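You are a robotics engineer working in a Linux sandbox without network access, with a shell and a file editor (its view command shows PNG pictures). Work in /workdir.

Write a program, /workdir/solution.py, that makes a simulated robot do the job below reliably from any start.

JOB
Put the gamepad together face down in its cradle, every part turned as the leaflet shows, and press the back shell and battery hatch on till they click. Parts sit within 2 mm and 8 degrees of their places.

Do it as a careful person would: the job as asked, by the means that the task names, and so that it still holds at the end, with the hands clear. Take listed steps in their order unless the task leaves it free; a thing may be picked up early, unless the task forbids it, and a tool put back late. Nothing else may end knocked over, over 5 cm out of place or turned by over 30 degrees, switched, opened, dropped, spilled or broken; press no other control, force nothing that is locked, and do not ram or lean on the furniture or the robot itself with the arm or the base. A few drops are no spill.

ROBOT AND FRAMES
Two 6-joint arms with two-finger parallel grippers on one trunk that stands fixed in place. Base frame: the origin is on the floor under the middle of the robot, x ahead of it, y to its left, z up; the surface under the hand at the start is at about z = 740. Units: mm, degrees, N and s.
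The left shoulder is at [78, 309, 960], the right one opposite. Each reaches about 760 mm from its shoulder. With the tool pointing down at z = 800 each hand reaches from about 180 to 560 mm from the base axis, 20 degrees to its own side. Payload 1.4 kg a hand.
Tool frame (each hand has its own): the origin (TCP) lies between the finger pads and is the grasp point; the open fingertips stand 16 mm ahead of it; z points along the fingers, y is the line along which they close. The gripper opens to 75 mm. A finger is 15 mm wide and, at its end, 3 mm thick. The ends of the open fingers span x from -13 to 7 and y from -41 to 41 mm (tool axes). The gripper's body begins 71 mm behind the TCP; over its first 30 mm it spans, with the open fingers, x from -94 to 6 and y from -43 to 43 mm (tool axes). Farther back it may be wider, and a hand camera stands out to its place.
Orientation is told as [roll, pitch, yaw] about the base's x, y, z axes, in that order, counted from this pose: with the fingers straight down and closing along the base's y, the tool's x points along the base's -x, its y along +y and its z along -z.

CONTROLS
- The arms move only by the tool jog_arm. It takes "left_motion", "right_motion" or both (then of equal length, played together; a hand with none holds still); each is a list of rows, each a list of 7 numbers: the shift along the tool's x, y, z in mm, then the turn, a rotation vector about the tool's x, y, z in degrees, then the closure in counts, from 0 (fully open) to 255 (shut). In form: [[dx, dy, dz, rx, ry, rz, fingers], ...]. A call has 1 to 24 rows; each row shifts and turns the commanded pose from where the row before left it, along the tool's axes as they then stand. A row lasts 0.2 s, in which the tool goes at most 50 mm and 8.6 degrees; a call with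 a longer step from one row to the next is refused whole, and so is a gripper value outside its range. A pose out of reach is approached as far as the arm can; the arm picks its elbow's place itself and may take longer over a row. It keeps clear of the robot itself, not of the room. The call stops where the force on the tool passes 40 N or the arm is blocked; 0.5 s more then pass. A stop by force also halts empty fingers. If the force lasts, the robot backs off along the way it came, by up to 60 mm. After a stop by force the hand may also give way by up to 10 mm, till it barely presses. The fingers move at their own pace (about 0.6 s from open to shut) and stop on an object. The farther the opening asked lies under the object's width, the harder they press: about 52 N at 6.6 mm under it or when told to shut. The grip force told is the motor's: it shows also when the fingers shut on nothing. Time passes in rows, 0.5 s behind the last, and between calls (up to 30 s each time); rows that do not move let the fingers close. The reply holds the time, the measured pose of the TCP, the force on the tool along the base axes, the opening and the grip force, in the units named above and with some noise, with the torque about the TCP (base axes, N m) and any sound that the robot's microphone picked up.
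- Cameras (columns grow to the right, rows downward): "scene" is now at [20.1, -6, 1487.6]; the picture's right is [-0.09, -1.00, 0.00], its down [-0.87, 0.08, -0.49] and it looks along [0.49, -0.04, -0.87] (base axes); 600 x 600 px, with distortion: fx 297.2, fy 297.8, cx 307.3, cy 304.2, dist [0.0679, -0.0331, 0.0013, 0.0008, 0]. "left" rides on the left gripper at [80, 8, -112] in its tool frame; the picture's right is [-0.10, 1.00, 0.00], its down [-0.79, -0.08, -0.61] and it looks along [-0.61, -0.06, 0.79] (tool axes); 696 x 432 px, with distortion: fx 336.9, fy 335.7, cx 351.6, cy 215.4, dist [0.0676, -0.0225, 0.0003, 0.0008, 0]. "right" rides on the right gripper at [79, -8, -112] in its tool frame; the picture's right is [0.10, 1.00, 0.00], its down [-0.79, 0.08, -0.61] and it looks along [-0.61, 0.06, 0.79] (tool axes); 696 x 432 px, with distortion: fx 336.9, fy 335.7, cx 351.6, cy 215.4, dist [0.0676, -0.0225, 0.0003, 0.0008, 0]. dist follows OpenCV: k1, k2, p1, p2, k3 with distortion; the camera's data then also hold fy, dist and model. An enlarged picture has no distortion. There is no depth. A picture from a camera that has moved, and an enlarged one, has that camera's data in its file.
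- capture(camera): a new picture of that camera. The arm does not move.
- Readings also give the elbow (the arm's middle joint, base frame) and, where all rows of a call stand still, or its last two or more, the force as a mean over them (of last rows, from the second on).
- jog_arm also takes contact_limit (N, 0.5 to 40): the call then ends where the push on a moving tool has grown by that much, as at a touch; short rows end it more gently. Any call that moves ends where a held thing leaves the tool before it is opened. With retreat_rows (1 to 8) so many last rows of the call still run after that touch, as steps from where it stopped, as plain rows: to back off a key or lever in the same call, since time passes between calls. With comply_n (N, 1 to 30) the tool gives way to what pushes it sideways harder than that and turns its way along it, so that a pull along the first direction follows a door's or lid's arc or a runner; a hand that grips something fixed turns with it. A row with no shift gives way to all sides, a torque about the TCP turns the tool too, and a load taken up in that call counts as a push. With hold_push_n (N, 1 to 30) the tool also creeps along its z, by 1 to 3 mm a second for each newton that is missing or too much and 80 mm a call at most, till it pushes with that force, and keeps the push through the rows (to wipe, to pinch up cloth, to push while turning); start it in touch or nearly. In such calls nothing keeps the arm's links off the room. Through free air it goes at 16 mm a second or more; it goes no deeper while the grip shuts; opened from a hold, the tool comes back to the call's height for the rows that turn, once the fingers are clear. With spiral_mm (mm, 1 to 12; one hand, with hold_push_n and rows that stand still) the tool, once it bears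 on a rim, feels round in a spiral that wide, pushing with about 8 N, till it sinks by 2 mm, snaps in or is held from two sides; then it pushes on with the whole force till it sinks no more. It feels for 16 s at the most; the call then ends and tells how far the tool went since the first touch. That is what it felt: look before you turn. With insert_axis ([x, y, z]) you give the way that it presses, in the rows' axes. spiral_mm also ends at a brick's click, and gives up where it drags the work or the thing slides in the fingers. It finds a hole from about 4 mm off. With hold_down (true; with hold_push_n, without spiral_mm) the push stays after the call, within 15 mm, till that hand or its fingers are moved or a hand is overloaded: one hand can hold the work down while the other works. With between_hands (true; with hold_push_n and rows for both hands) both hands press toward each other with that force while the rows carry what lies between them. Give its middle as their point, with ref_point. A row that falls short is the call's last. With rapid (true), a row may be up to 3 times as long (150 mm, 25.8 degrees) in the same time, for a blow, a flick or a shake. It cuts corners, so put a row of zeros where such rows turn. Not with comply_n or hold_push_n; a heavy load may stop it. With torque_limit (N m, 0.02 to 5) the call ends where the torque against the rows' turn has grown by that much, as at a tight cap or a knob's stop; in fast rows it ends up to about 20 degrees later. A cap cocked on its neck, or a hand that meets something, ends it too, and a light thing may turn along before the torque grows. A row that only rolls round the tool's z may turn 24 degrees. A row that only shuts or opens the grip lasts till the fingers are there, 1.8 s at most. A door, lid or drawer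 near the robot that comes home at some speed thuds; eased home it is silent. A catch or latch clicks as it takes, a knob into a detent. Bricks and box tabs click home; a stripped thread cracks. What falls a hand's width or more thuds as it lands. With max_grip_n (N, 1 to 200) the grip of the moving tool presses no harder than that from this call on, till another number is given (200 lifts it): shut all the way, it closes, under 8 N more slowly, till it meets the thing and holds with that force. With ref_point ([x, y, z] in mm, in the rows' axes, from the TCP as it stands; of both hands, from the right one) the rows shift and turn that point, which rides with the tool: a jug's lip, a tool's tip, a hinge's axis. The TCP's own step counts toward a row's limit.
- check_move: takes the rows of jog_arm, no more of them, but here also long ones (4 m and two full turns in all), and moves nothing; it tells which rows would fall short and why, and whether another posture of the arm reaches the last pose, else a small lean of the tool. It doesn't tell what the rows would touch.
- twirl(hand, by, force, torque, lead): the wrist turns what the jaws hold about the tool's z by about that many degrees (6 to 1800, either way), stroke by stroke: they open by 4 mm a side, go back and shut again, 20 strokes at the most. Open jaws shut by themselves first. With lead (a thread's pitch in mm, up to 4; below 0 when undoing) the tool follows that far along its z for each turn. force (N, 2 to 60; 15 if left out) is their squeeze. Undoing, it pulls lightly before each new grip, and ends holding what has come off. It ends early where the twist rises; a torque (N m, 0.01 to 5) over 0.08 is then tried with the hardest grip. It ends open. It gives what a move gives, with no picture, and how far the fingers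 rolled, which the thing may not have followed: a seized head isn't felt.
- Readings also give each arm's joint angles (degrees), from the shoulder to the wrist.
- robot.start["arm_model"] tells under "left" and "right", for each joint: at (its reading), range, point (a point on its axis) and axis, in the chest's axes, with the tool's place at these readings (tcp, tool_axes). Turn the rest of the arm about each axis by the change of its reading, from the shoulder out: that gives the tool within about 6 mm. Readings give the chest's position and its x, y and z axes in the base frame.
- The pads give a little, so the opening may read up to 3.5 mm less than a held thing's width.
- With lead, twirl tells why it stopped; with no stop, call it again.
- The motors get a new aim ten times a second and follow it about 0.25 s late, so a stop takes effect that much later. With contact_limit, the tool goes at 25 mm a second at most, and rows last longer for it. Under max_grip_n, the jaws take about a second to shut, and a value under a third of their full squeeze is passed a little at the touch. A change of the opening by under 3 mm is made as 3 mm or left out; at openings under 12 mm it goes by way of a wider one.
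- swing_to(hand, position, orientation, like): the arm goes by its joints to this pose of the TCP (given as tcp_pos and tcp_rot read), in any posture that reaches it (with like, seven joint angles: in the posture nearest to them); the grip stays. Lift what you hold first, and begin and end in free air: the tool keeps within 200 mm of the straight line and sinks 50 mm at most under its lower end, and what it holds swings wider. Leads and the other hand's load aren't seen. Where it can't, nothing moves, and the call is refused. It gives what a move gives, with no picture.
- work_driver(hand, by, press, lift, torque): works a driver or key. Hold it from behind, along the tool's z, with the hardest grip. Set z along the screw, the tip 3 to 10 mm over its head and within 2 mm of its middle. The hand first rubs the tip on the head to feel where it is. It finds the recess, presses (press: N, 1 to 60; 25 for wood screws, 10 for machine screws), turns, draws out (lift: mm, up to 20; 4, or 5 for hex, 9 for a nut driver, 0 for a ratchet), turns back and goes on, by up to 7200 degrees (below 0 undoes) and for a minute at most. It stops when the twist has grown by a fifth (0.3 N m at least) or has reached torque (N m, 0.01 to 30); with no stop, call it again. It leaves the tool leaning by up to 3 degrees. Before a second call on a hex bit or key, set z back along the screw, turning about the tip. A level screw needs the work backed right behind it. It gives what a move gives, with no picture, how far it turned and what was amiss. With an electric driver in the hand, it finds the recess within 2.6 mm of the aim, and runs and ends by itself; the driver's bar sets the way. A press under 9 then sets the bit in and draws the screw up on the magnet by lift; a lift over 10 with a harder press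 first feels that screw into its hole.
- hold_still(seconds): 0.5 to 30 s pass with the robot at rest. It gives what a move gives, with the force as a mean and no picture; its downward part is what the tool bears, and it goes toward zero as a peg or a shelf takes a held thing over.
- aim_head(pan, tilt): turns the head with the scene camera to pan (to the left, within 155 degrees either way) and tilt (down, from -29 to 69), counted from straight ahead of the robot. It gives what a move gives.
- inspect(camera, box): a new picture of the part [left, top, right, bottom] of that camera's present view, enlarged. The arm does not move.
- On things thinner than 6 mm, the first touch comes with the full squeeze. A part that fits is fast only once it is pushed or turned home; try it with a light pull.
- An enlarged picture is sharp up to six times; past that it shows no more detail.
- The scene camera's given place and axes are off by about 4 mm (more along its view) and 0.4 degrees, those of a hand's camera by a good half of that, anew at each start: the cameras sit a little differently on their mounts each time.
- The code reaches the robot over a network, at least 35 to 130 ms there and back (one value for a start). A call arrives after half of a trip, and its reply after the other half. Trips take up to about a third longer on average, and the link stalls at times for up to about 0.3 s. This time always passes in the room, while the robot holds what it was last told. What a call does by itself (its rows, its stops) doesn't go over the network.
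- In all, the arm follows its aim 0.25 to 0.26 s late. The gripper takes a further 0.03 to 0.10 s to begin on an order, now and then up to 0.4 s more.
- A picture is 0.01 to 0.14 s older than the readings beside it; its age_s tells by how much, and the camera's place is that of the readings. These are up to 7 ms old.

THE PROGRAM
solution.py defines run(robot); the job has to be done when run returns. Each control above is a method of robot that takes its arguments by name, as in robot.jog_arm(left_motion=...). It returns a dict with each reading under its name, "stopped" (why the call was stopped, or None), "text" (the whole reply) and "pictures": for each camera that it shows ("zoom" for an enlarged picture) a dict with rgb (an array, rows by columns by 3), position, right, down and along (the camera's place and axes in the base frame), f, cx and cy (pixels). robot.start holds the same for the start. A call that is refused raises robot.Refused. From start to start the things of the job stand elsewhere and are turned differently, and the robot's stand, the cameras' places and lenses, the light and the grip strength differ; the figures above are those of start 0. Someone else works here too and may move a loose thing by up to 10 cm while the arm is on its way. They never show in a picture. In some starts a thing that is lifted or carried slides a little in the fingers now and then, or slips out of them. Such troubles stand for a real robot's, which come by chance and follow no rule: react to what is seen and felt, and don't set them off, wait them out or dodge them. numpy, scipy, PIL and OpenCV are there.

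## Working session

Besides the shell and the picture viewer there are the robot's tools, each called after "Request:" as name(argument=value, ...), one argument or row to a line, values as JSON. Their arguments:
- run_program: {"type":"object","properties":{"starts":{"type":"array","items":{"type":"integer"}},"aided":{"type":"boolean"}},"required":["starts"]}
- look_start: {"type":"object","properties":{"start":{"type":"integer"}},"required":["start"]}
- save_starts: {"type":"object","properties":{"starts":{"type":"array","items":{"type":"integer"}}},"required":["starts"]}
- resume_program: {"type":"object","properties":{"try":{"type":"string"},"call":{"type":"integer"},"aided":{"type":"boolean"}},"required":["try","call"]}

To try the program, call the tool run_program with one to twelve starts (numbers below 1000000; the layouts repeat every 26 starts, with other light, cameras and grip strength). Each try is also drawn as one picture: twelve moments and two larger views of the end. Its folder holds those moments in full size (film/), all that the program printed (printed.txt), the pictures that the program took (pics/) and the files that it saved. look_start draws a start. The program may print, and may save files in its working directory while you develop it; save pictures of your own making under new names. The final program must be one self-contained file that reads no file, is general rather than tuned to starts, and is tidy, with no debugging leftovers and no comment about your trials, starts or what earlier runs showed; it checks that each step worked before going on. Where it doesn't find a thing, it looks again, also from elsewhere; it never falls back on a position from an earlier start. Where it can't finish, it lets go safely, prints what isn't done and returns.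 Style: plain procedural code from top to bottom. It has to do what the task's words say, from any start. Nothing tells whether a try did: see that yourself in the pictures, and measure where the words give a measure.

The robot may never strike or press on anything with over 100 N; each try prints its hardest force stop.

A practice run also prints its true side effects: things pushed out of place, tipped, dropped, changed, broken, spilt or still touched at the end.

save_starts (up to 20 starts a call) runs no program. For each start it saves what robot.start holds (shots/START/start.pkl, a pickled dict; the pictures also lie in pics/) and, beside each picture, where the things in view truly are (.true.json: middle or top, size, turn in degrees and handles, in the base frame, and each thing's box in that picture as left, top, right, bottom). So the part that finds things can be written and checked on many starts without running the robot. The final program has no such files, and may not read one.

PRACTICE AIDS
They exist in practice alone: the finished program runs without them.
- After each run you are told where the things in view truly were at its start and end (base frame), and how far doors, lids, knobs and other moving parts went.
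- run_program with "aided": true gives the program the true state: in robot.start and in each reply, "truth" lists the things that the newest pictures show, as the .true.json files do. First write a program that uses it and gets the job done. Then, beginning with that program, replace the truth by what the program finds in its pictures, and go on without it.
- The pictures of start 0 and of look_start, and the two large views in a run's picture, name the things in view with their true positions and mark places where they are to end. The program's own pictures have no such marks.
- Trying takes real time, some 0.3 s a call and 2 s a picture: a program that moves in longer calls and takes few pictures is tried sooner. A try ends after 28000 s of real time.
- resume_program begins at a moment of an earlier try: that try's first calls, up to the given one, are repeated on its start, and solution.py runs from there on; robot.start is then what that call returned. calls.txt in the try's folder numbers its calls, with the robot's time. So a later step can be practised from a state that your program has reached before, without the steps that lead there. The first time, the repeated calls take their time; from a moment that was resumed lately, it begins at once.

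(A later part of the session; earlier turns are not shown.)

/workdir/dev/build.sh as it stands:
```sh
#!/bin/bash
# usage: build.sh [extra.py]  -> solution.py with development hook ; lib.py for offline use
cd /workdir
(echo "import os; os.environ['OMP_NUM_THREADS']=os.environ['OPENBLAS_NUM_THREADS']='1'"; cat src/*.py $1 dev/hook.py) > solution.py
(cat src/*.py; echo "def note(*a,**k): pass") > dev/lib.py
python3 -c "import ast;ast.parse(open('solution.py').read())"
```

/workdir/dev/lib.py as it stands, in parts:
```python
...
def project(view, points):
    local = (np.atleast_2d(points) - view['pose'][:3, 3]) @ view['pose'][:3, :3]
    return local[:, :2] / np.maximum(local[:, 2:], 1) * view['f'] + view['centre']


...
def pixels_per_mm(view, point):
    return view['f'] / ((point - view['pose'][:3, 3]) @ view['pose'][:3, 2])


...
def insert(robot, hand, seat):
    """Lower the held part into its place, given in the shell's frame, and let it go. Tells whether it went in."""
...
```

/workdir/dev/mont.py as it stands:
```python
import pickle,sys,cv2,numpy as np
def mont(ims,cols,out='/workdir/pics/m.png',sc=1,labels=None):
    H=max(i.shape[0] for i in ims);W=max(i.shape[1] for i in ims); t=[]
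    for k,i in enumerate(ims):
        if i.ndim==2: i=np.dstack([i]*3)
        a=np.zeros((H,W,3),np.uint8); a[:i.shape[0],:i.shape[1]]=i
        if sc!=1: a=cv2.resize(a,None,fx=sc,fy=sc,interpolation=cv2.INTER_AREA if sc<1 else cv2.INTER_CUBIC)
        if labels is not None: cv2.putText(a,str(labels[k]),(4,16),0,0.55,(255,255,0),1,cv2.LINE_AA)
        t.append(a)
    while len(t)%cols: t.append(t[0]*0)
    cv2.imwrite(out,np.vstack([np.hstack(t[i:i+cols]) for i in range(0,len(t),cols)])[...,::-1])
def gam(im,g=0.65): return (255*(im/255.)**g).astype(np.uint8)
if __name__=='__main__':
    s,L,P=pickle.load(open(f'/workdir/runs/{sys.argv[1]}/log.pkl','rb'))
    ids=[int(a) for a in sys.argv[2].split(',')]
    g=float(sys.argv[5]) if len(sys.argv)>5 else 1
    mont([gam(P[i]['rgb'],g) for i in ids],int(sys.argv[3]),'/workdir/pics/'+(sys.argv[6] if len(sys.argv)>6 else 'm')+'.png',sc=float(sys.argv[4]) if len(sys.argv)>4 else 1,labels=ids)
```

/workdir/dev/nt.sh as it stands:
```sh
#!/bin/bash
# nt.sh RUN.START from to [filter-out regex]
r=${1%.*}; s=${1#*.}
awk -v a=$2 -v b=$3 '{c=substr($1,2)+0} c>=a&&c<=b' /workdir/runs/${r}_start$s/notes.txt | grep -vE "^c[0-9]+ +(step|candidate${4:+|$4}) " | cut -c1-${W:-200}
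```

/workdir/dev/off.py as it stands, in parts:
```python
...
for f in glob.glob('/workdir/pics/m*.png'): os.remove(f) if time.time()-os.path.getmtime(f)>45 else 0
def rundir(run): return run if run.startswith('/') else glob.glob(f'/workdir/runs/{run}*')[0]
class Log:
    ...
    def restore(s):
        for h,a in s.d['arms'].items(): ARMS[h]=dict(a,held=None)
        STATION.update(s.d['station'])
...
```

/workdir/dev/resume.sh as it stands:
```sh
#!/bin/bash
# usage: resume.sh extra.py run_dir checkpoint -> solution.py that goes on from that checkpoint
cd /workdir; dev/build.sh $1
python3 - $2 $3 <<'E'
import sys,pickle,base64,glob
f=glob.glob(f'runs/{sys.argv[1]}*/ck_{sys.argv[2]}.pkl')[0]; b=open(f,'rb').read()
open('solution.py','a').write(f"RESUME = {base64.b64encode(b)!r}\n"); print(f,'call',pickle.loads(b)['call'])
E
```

View /workdir/pics/m.png

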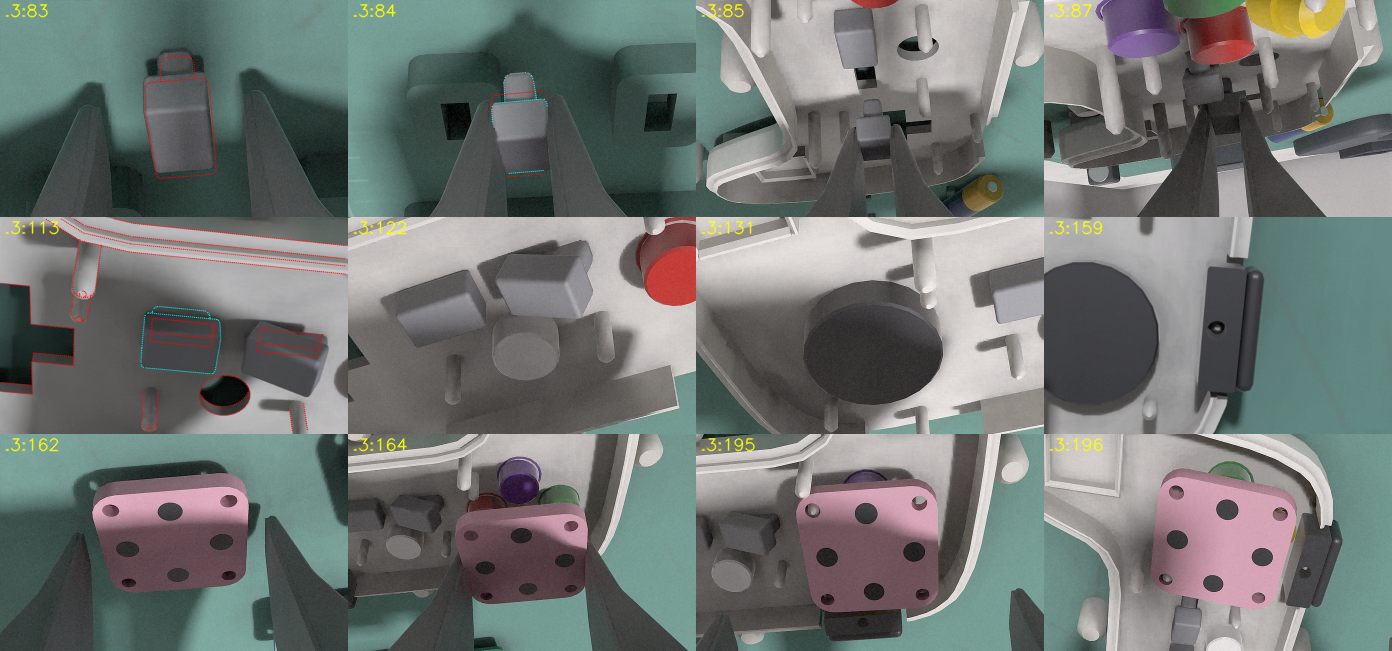

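```bash
cd /workdir/dev; W=190 ./nt.sh 032.1 833 872 'sink|flat|step' | head -12;  W=175 ./nt.sh 032.1 265 540 'sink|flat|step|base|held|observed|dipped|before|plan|SEAT|insert' | head -40
```

```text
c833 base #277 support=0.60 off=[-0.1 -0.56 0.91 -0.15 0.01 -0.04] total=[0.53 0.45 0.91 -0.15 0.02 1.22]
c833 SEAT small pad #277 score=0.73 off=[-0.15 0.42 0.03 -0.3 0.06 0.18] free=0.73 free_off=[-0.15 0.56 0.26 -0.23 0.13 0.18]
c833 SEATED
c833 STEP motor
c836 examine motor #278 score=0.76 off=[0.93 1.95 -0.05 -0.32 0.32 -1.02] T=[585.24 -108.95 747.96 0.03 -0.01 36.07] up=[0 0 1]
c836 plan motor right False cost=16.05 pick=5.37 lift=0.00 width=18.00 q=[18.73 51.56 89.47 -1.89 80.51 -16.45] lean=[-40.02 0.02]
c839 examine motor #279 score=0.66 off=[-4.86 -1.64 -0.05 -0.01 0.05 0.36] T=[580.38 -110.59 747.92 0.03 0.04 36.43] up=[-0 0 1]
c839 plan motor right True cost=12.28 pick=9.74 lift=2.00 width=25.70 q=[29.27 75.15 37.26 63.77 101.75 -100.61] lean=[9.96 0.03]
c843 examine motor #280 score=0.65 off=[3.7 2.3 0.02 -0.01 -0.06 -0.52] T=[584.08 -108.29 747.93 0 -0.02 35.91] up=[0 -0 1]
c843 plan motor right False cost=16.10 pick=5.42 lift=0.00 width=18.00 q=[18.88 51.38 89.84 -2.14 80.72 -16.21] lean=[-40.02 -0]
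c847 examine motor #281 score=0.68 off=[-3.35 -2.23 -0.04 -0.04 0.12 0.51] T=[580.73 -110.51 747.9 0 0.11 36.42] up=[-0 0 1]
c847 plan motor right True cost=12.68 pick=10.14 lift=2.00 width=25.70 q=[29.26 75.52 36.52 64.21 101.77 -100.6] lean=[9.96 0.1]
c265 SEATED
c265 STEP menu button
c269 examine menu button #94 score=0.22 off=[18.7 -2.65 -1.73 -72.49 66.77 66.57] T=[307.68 -91.87 771.8 -0.88 -5.58 0.01] up=[0.1 -0.02 1]
c271 examine menu button #95 score=0.13 off=[4.34 -3.96 -0.89 83.86 55.14 -82.65] T=[293.32 -93.17 772.63 -1.37 2.12 158.67] up=[-0.02 0.02 1]
c286 examine menu button #107 score=0.23 off=[1.65 3.87 -0.49 -0.31 2.92 -96.47] T=[288.58 36.78 771.61 1.68 1.42 3.51] up=[-0.02 0.03 1]
c288 examine menu button #108 score=0.31 off=[7.17 1.41 -14.62 -125.26 -21.19 126.72] T=[294.11 34.33 757.48 73.19 -62.8 -62.79] up=[0 1 0]
c299 examine menu button #117 score=0.26 off=[0.72 1.64 -0.57 -68.61 65.88 55.79] T=[287.65 34.49 771.53 9.18 122.91 122.99] up=[0 1 0]
c301 examine menu button #118 score=0.27 off=[-0.77 -1.78 -1.68 -0.85 3.12 76.45] T=[286.16 31.07 770.42 3.54 3.57 176.67] up=[0.04 0.04 1]
c312 examine menu button #127 score=0.17 off=[-17.19 4.08 0.66 -6.6 2.47 -165] T=[289.33 35.16 765.77 1.65 4.05 16.19] up=[-0.07 0.04 1]
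c314 examine menu button #128 score=0.50 off=[16.92 6.42 -0.01 -0.49 -0.24 -91.04] T=[323.44 37.5 765.1 -0 -0 90.3] up=[0 -0 1]
c317 examine menu button #129 score=0.34 off=[3.49 2.25 -0 -0 0 -0.15] T=[326.93 39.75 765.1 0 0 90.15] up=[0 0 1]
c324 closed 0.00 15.00 force=0.10
c327 TROUBLE the fingers did not close on the menu button
c332 examine menu button #131 score=0.44 off=[1.35 -1.61 3.83 0 0 -89.8] T=[328.27 38.14 768.93 0 -0 0.35] up=[0 0 1]
c337 examine menu button #132 score=0.23 off=[-6.8 -7.8 0.35 15.07 22.28 1.13] T=[321.47 30.34 769.28 15.14 22.23 1.47] up=[-0.37 0.26 0.89]
c346 closed 0.00 9.00 force=0.00
c349 TROUBLE the fingers did not close on the menu button
c356 examine menu button #134 score=0.69 off=[-2.15 -0.65 -0.01 0.04 0.28 -0.43] T=[410.86 252.99 756.1 -0.01 0.01 8.5] up=[-0 -0 1]
c359 examine menu button #135 score=0.46 off=[1.6 -0.6 0 -0.04 0.01 -0.02] T=[412.47 252.39 756.1 -0.05 0.02 8.48] up=[-0 -0 1]
c366 closed 8.40 9.00 force=16.00
c384 SEATED
c384 STEP menu button
c398 examine menu button #154 score=0.36 off=[1.02 -1.02 1.25 -2.1 -177.46 5.69] T=[244.95 -230.4 747.36 -1.7 -177.35 5.42] up=[0.04 -0.06 -1]
c400 examine menu button #155 score=0.16 off=[1.9 -6.47 0.06 -0.76 9.88 -0.28] T=[246.85 -236.87 747.43 -1.61 -167.44 6.37] up=[0.21 -0.08 -0.97]
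c412 examine menu button #164 score=0.48 off=[-2.59 4.87 -5.1 10.85 -179.1 -4.83] T=[337.49 -109.09 765.77 -123.16 -127.8 -1.68] up=[0.04 -0.02 -1]
c415 examine menu button #165 score=0.28 off=[-8.43 2.74 0.81 19.22 -20.94 -2] T=[329.06 -106.35 766.58 -121.84 -123.38 -45.64] up=[0.35 0.34 -0.87]
c424 closed 3.40 9.00 force=22.10
c427 TROUBLE the fingers did not close on the menu button
c432 examine menu button #167 score=0.43 off=[-10.77 1.12 -0.67 2.09 178.87 3.98] T=[326.71 -107.97 765.1 0.04 -0.02 86.55] up=[0 0 1]
c437 examine menu button #168 score=0.27 off=[-3.98 1.51 -1.3 -2.15 1.7 3.44] T=[322.74 -106.45 763.8 -0.4 2.99 89.96] up=[-0.04 0.03 1]
c446 closed 3.40 9.00 force=13.70
c449 TROUBLE the fingers did not close on the menu button
c456 examine menu button #170 score=0.51 off=[3.31 12.3 0 -0.04 0.02 -85.67] T=[330.02 -95.67 765.1 0 0 0.88] up=[-0 0 1]
c459 examine menu button #171 score=0.17 off=[-1.98 -1.56 0.32 2.94 -1.35 -5.58] T=[328.04 -97.23 765.42 2.93 -1.37 -4.7] up=[0.02 0.05 1]
c459 TROUBLE the menu button is not where it was
c464 examine menu button #172 score=0.27 off=[-5.48 4.5 4.32 -0.68 3.67 97.14] T=[324.55 -91.16 769.42 -0.65 3.69 98.02] up=[-0.04 0.04 1]
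c466 examine menu button #173 score=0.37 off=[4.04 -12.51 1.11 -12.19 -28.51 83.08] T=[334.06 -108.18 766.21 -12.43 -28.47 83.94] up=[0.19 -0.43 0.88]
c470 examine menu button #174 score=0.30 off=[-11.52 -0.3 -0.33 1.1 3.38 1.07] T=[322.54 -108.48 765.88 -8.81 -26.7 84.8] up=[0.21 -0.38 0.9]
c475 examine menu button #175 score=0.48 off=[9.58 -0.83 -1.65 -3.56 20.56 5.21] T=[332.12 -109.31 764.24 4.89 -7.92 90.05] up=[0.14 -0.03 0.99]
c480 examine menu button #176 score=0.45 off=[-3.81 1.58 0.74 1.64 0.95 0.27] T=[328.31 -107.73 764.98 6.95 -8.45 90.16] up=[0.17 -0.02 0.99]
```

```bash
cd /workdir/dev; grep "candidate menu" ../runs/032_start1/notes.txt | awk '{c=substr($1,2)+0} c<60||c>530' | cut -c1-110 | head -34;  W=175 ./nt.sh 032.1 530 640 'sink|flat|step|base|held|observed|dipped|before|plan|SEAT|insert' | head -24
```

```text
c59 candidate menu button #26 score=0.68 T=[413.02 253.64 756.11 -0.17 -0.4 8.77] colour=0.88
c59 candidate menu button #24 score=0.38 T=[243.93 -229.39 746.11 -0.12 0.05 -0.18] colour=0.85
c59 candidate menu button #23 score=0.34 T=[244.86 77.64 746.11 0.05 0.3 179.4] colour=0.85
c59 candidate menu button #23 score=0.34 T=[352.36 87.7 757.8 0.06 0.41 33.12] colour=0.49
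c59 candidate menu button #24 score=0.40 T=[288.97 -89.28 773.53 68.95 -71.16 -71.86] colour=0.67
c59 candidate menu button #23 score=0.38 T=[289.3 34.17 773.52 79.3 -50.65 -51.71] colour=0.65
c59 candidate menu button #29 score=0.30 T=[631.91 -471.54 744.56 35.78 -85.22 35.1] colour=0.58
c59 candidate menu button #23 score=0.40 T=[340.18 57.95 771.18 1.18 -0.55 89.45] colour=0.49
c59 candidate menu button #28 score=0.31 T=[573.53 -123.74 746.03 -93.28 -41.05 -143.25] colour=0.27
c59 candidate menu button #24 score=0.40 T=[346.46 -113.89 772.11 0.38 -0.64 96.13] colour=0.43
c59 candidate menu button #29 score=0.18 T=[529.96 -358.54 756.13 0.32 0.1 12.38] colour=0.41
c59 candidate menu button #29 score=0.30 T=[536.92 -380.09 756.12 0.05 0.59 83.24] colour=0.80
c576 candidate menu button #193 score=0.23 T=[243.9 -229.39 746.1 -0.05 0.11 0.02] colour=0.85
c576 candidate menu button #192 score=0.35 T=[244.85 77.08 746.12 -0.09 0.52 179.41] colour=0.85
c576 candidate menu button #192 score=0.33 T=[352.41 87.72 757.8 0.06 0.44 32.39] colour=0.49
c576 candidate menu button #193 score=0.24 T=[289.28 -89.89 773.54 65.94 -75.69 -76.56] colour=0.60
c576 candidate menu button #192 score=0.27 T=[286.38 32.94 772.07 -0.62 -0.41 97.85] colour=0.60
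c576 candidate menu button #198 score=0.29 T=[632.08 -471.6 744.54 36.14 -85.04 35.61] colour=0.57
c576 candidate menu button #192 score=0.38 T=[340.11 58.24 771.2 1.43 -0.54 88.78] colour=0.49
c576 candidate menu button #197 score=0.30 T=[572.38 -120.6 747.3 29.51 -115.93 23.3] colour=0.31
c576 candidate menu button #195 score=0.35 T=[631.62 155 746.12 -0.28 -0.54 2.41] colour=0.67
c576 candidate menu button #198 score=0.21 T=[528.53 -359.1 756.12 0.18 0.16 32.43] colour=0.47
c576 candidate menu button #198 score=0.30 T=[536.6 -379.95 756.12 0.04 0.55 83.52] colour=0.80
c576 candidate menu button #198 score=0.28 T=[625.81 -432.29 744.47 -39.94 -82.36 -40.75] colour=0.84
c576 candidate menu button #195 score=0.12 T=[604.59 116.86 744.48 126.36 -1.61 126.67] colour=0.70
c576 candidate menu button #193 score=0.39 T=[340.17 -114.03 770.87 0.81 -0.36 94.42] colour=0.47
c576 candidate menu button #196 score=0.31 T=[581.97 -102.82 747.67 -29.99 -20.38 133.42] colour=0.42
c576 candidate menu button #194 score=0.31 T=[253.77 -378.73 756.11 -0.75 0.22 89.48] colour=0.82
c576 candidate menu button #191 score=0.21 T=[246.72 150.9 746.91 -0.93 -179.14 0.71] colour=0.29
c576 candidate menu button #191 score=0.43 T=[243.51 183.64 746.12 0.67 0.09 153.98] colour=0.35
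c534 examine menu button #186 score=0.49 off=[-3.17 6.89 -0.76 -9.86 21.27 -83.49] T=[328.81 -96.43 768.93 0 -0 0.96] up=[0 0 1]
c539 examine menu button #187 score=0.17 off=[9.12 8.67 -1 -2.46 1.93 -4.78] T=[337.92 -87.76 767.92 -2.44 1.95 -3.82] up=[-0.03 -0.04 1]
c539 TROUBLE the menu button is not where it was
c546 examine menu button #188 score=0.36 off=[-3.17 4.99 -3.83 -0 -0 90.07] T=[325.64 -91.44 765.1 0 -0 91.04] up=[0 0 1]
c549 examine menu button #189 score=0.35 off=[-0.48 3.96 -0 0 0 -0.08] T=[325.15 -87.48 765.1 0 0 90.95] up=[0 0 1]
c558 closed 0.00 9.00 force=15.00
c561 TROUBLE the fingers did not close on the menu button
c578 examine menu button #202 score=0.65 off=[-0.27 -0.74 -0.02 -0.06 -0.47 -2.35] T=[243.24 182.9 746.1 0.02 0.01 151.63] up=[0 0 1]
c583 examine menu button #203 score=0.44 off=[10.8 -3.99 9.33 -0.82 -1.07 2.14] T=[254.04 178.91 755.43 -1.69 0.75 153.76] up=[-0.02 0 1]
c589 examine menu button #204 score=0.15 off=[-4.11 -3.88 -0.06 -0.9 -0.27 -0.25] T=[249.92 175.04 755.37 -2.33 1.87 153.5] up=[-0.03 0.02 1]
c589 TROUBLE the menu button is not where it was
c595 examine menu button #205 score=0.69 off=[-10.5 3.58 -9.33 0.8 1.09 -0.05] T=[243.54 182.5 746.1 0.02 0.02 153.73] up=[0 0 1]
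c599 examine menu button #206 score=0.53 off=[0.2 -0.3 0.01 0.02 -0 0.04] T=[243.74 182.2 746.11 0.02 -0.01 153.77] up=[0 -0 1]
c607 closed 7.80 9.00 force=41.00
c622 SEATED
c622 STEP white button
c624 examine white button #214 score=0.83 off=[-0.58 0.29 -0.03 0.43 -0.4 7.58] T=[351.62 86.16 757.06 0.01 0.01 -0.28] up=[-0 0 1]
c627 examine white button #215 score=0.77 off=[1.2 -1.13 0 0 0 6.36] T=[352.82 85.03 757.06 0.01 0.02 6.08] up=[-0 0 1]
c633 closed 12.00 13.20 force=13.10
```

```bash
cd /workdir/dev; cat > /tmp/v1.py <<'E'
import sys; sys.path.insert(0,'/workdir/dev')
from off import *
L=Log('032_start1'); L.restore()
v=L[22]; c=project(v,[244,183,746])[0].astype(int); a=cv2.resize(v['rgb'][c[1]-60:c[1]+60,c[0]-90:c[0]+90],None,fx=2.5,fy=2.5,interpolation=cv2.INTER_CUBIC) if c[1]<540 else v['rgb']
print(c,pixels_per_mm(v,np.array([244,183,746])))
mont([L[22]['rgb'],L[23]['rgb'],L[24]['rgb']],3,sc=0.7)
E
python3 /tmp/v1.py
```

```text
[535 553] 2.2915702541491547
```

View /workdir/pics/m.png

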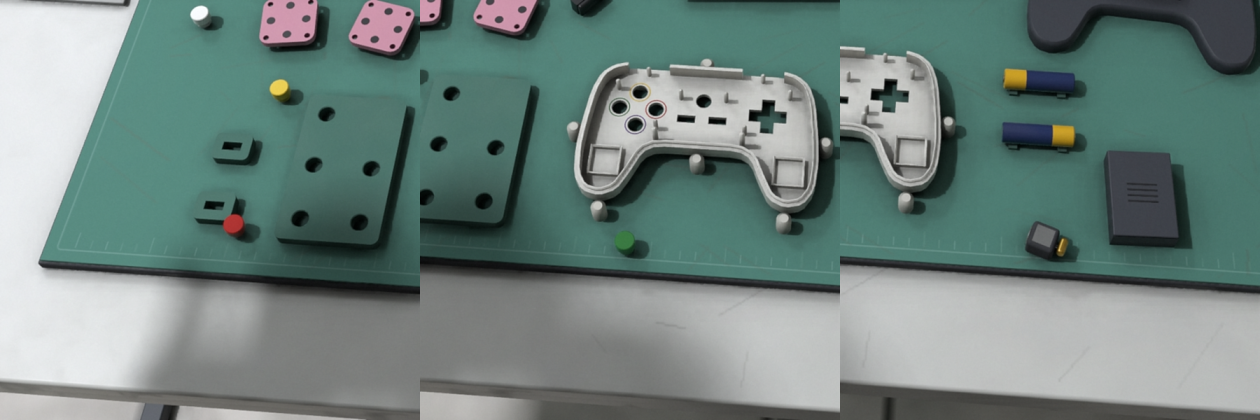

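```bash
cd /workdir/dev; sed -i "s|else glob.glob(f'/workdir/runs/{run}\*')\[0\]|else sorted(glob.glob(f'/workdir/runs/{run}*'))[0]|" off.py; sed -i "s|glob.glob(f'runs/{sys.argv\[1\]}\*/ck_{sys.argv\[2\]}.pkl')\[0\]|f'runs/{sys.argv[1]}/ck_{sys.argv[2]}.pkl'|" resume.sh; grep -n rundir off.py | head -1; sed -i 's/^mont.*/mont([L[22]["rgb"],L[191]["rgb"],L[202]["rgb"]],3,sc=0.66)/' /tmp/v1.py; python3 /tmp/v1.py
```

```text
7:def rundir(run): return run if run.startswith('/') else sorted(glob.glob(f'/workdir/runs/{run}*'))[0]
[380 421] 2.4929888199505617
```

View /workdir/pics/m.png

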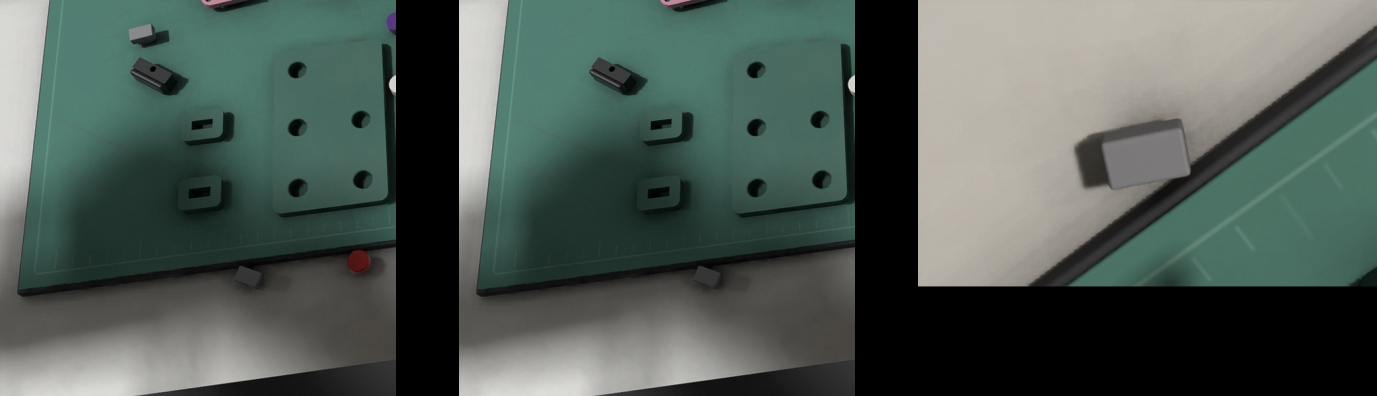

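```bash
cd /workdir/dev; cat > bl.py <<'E'
import sys,re,glob,numpy as np
# insertions with at least N blocks: per try, last observed before the dip and observed after the sink
run,N=sys.argv[1],int(sys.argv[2])
for f in sorted(glob.glob(f'/workdir/runs/{run}*/notes.txt')):
    cur=None; out=[]
    for l in open(f):
        w=l.split()
        if len(w)<2: continue
        if w[1]=='insert': cur=dict(head=f"{f.split('/')[-2][4:]} {w[0]} "+re.sub(r'q=\[\S+ \S+ (\S+).*?\]',r'J3=\1',' '.join(w[2:])),rows=[],b=0); out.append(cur)
        elif cur is None: continue
        elif w[1]=='held': cur['h']=w[2]+' '+w[3][6:]
        elif w[1]=='observed':
            v=np.array(l[l.index('[')+1:l.index(']')].split(),float); cur['o']=v
            if cur.pop('d',None) is not None: cur['rows'].append(f"   pre {cur['pre']} dip {cur['dip']} end {' '.join('%.1f'%x for x in v)} {cur['h']}")
        elif w[1]=='dipped': cur['d']=1; cur['pre']=' '.join('%.1f'%x for x in cur['o'][:3]); cur['dip']=' '.join('%.1f'%float(x) for x in l[l.index('[')+1:l.index(']')].split()[:3])
        elif w[1]=='BLOCKED': cur['b']+=1
        elif w[1] in('STEP','put'): cur=None
    for c in out:
        if c['b']>=N and not any(s in c['head'] for s in sys.argv[3:]): print(c['head']); print('\n'.join(c['rows']))
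E
python3 bl.py 032 3 "start3 c"
```

```text
start11 c309 menu button cost=1.61 lift=0.15 J3=67.24 slant=52.05
   pre 2.4 -1.9 11.4 dip -0.7 -0.1 4.2 end -0.1 -0.6 5.0 -0.2 -0.6 0.4 #104 0.34
   pre 1.2 -1.0 8.4 dip 0.3 -0.3 7.3 end 0.3 -1.1 5.6 -0.4 0.6 -0.2 #107 0.28
   pre 2.8 -1.6 8.9 dip 0.8 0.1 5.7 end 2.3 -0.8 6.5 0.2 -1.3 0.3 #110 0.29
   pre 0.1 -1.2 8.3 dip -1.4 0.3 5.7 end -0.9 0.1 0.6 -0.1 0.6 0.3 #113 0.19
start11 c382 menu button cost=3.34 lift=3.94 J3=65.32 slant=57.66
   pre 3.8 -2.3 13.6 dip 0.8 -0.9 6.4 end 2.1 -2.2 6.9 -0.1 0.1 0.6 #122 0.45
   pre 2.1 -1.6 9.2 dip -0.1 0.1 5.7 end 1.3 -1.0 7.3 -1.4 -0.1 -0.2 #125 0.45
   pre 3.1 -4.0 11.7 dip 0.3 -1.5 6.0 end 1.5 -2.3 7.7 -0.7 0.1 0.5 #128 0.43
   pre 1.4 -0.0 6.2 dip -0.8 1.7 4.4 end 0.8 0.5 5.5 2.4 -0.3 -0.5 #131 0.54
   pre 2.8 -1.1 7.6 dip 1.6 -0.2 6.3 end 3.1 -1.5 7.1 -0.9 -0.4 -0.2 #134 0.42
   pre 1.7 -2.1 9.3 dip -0.4 -0.5 5.5 end 0.9 -1.5 7.5 -0.9 -0.2 -0.3 #137 0.47
start11 c1218 hatch cost=1.44 lift=0.00 J3=61.84 slant=45.71
   pre 2.3 1.9 13.7 dip 0.4 0.2 7.0 end 1.6 0.9 6.7 -0.6 0.3 0.4 #316 0.44
   pre 3.1 1.6 15.4 dip 1.2 0.3 6.6 end 1.6 0.6 6.7 0.0 0.4 -0.1 #319 0.48
   pre 2.9 1.1 11.7 dip 1.8 0.2 6.2 end 1.8 0.5 6.8 -0.2 0.4 0.1 #322 0.47
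   pre 0.0 0.9 10.3 dip -0.7 0.4 9.4 end 0.3 0.2 1.0 0.2 -0.6 0.2 #325 0.44
start2 c110 green button cost=1.77 lift=2.18 J3=82.65 slant=17.89
   pre 1.5 -0.8 9.4 dip 0.2 -0.1 7.0 end -0.5 0.1 4.1 0.1 -0.6 1.1 #48 0.44
   pre 1.5 -0.9 9.4 dip 0.7 -0.5 7.2 end 0.5 -0.6 5.1 -0.1 0.2 -0.2 #51 0.57
   pre 3.4 -1.7 10.8 dip 0.8 -0.4 6.2 end 0.3 -0.1 4.7 0.3 0.3 0.5 #54 0.56
   pre -0.7 -0.1 8.4 dip -0.8 -0.0 7.3 end -0.5 -0.2 4.2 -0.5 -0.5 -0.8 #57 0.49
   pre 3.1 -0.6 10.2 dip 1.6 0.2 7.6 end 0.4 0.6 3.2 0.2 -1.3 1.9 #60 0.45
start5 c692 circuit board cost=3.90 lift=4.31 J3=107.63 slant=46.11
   pre 1.4 -0.9 10.8 dip -0.0 0.2 6.5 end -0.2 0.2 6.1 -0.1 0.3 0.1 #255 0.57
   pre 1.6 -1.2 9.4 dip -0.4 0.4 6.2 end -0.3 0.2 6.1 -0.1 -0.1 0.1 #258 0.57
   pre 1.3 -2.9 10.3 dip -0.2 -1.1 6.2 end 0.0 -0.9 6.4 0.1 -0.2 0.1 #261 0.57
   pre 2.0 -0.4 11.8 dip 0.8 0.6 7.3 end 1.0 0.5 6.4 -0.7 -0.3 0.2 #264 0.56
   pre 2.1 -1.4 10.2 dip 1.2 -0.4 6.4 end 1.2 -0.1 6.5 0.4 -0.5 0.3 #267 0.57
   pre -0.1 -0.4 9.0 dip -0.3 -0.2 7.9 end -0.5 0.0 6.3 -0.1 -0.4 0.1 #270 0.56
start6 c487 small pad cost=1.29 lift=1.84 J3=80.72 slant=37.64
   pre 1.5 -1.6 10.2 dip 0.9 -1.1 7.1 end 1.1 -0.8 3.5 0.2 -0.6 -0.2 #153 0.67
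   pre 1.0 -0.8 8.9 dip 0.4 -0.2 5.2 end 0.9 -0.7 3.5 -0.2 -0.1 -0.4 #156 0.67
   pre 1.5 -2.6 9.2 dip 1.4 -2.5 6.2 end 1.2 -1.3 4.0 -0.1 -0.5 0.8 #159 0.67
   pre 1.1 0.2 9.6 dip 1.2 0.1 8.2 end 0.6 0.4 1.8 0.1 -0.7 -0.1 #162 0.71
start7 c277 menu button cost=1.78 lift=0.00 J3=59.08 slant=48.65
   pre 1.0 -0.9 10.6 dip -0.1 0.1 5.5 end 0.4 -0.8 5.1 -0.4 -0.2 -0.8 #91 0.31
   pre 2.0 -1.0 10.7 dip 0.2 -0.1 5.8 end 0.5 -1.0 5.3 -0.4 0.2 0.1 #94 0.31
   pre 2.5 -1.4 10.7 dip 1.1 -0.1 6.1 end 3.5 -1.3 6.1 -0.3 -1.9 -1.0 #97 0.29
   pre 0.6 -1.0 8.4 dip 0.1 -0.8 7.0 end 0.5 -0.7 4.9 -0.3 0.6 -0.7 #100 0.29
   pre 0.2 0.7 6.8 dip -0.3 1.2 5.4 end 1.0 0.3 3.4 -0.1 -3.0 -1.4 #103 0.28
   pre 2.0 -2.2 12.1 dip 0.8 -1.2 8.2 end 0.7 -0.9 5.2 -0.5 3.5 -0.3 #106 0.29
start7 c937 cell cost=1.95 lift=2.14 J3=75.85 slant=47.20
   pre 1.1 1.6 10.9 dip 0.2 0.2 7.7 end -2.8 -0.9 5.6 -0.9 -0.5 0.6 #258 0.52
   pre 1.0 0.7 11.6 dip 1.5 1.0 9.8 end -0.1 1.3 7.0 0.8 0.1 -0.6 #261 0.33
   pre 2.8 1.2 12.3 dip 1.1 -0.0 6.5 end 0.5 0.2 4.7 -0.9 0.2 -0.5 #264 0.45
   pre -1.7 -0.7 4.2 dip -1.6 -0.3 5.5 end -1.7 -0.4 3.6 0.0 0.0 -0.1 #267 0.51
start8 c804 back shell cost=2.77 lift=0.00 J3=52.25 slant=49.79
   pre 4.4 0.5 21.9 dip 8.8 3.1 9.8 end 7.5 1.0 6.4 2.7 3.6 -1.3 #246 0.46
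   pre 4.2 -0.3 17.1 dip 5.8 -2.0 6.2 end 4.4 -3.9 6.0 -0.3 2.9 -0.7 #249 0.45
   pre 6.2 3.3 15.4 dip 7.4 1.6 8.9 end 7.0 -0.9 7.9 1.6 2.6 -0.9 #252 0.46
   pre 6.6 3.9 20.5 dip 9.0 5.6 21.8 end 8.9 1.4 8.7 0.7 1.6 -0.5 #255 0.48
   pre 2.8 0.4 16.2 dip 7.0 6.9 19.8 end 5.0 1.2 7.3 0.5 1.7 -0.5 #258 0.47
   pre 6.5 2.4 19.2 dip 6.9 4.9 8.5 end 5.0 3.8 7.5 0.2 1.2 -0.0 #261 0.49
```

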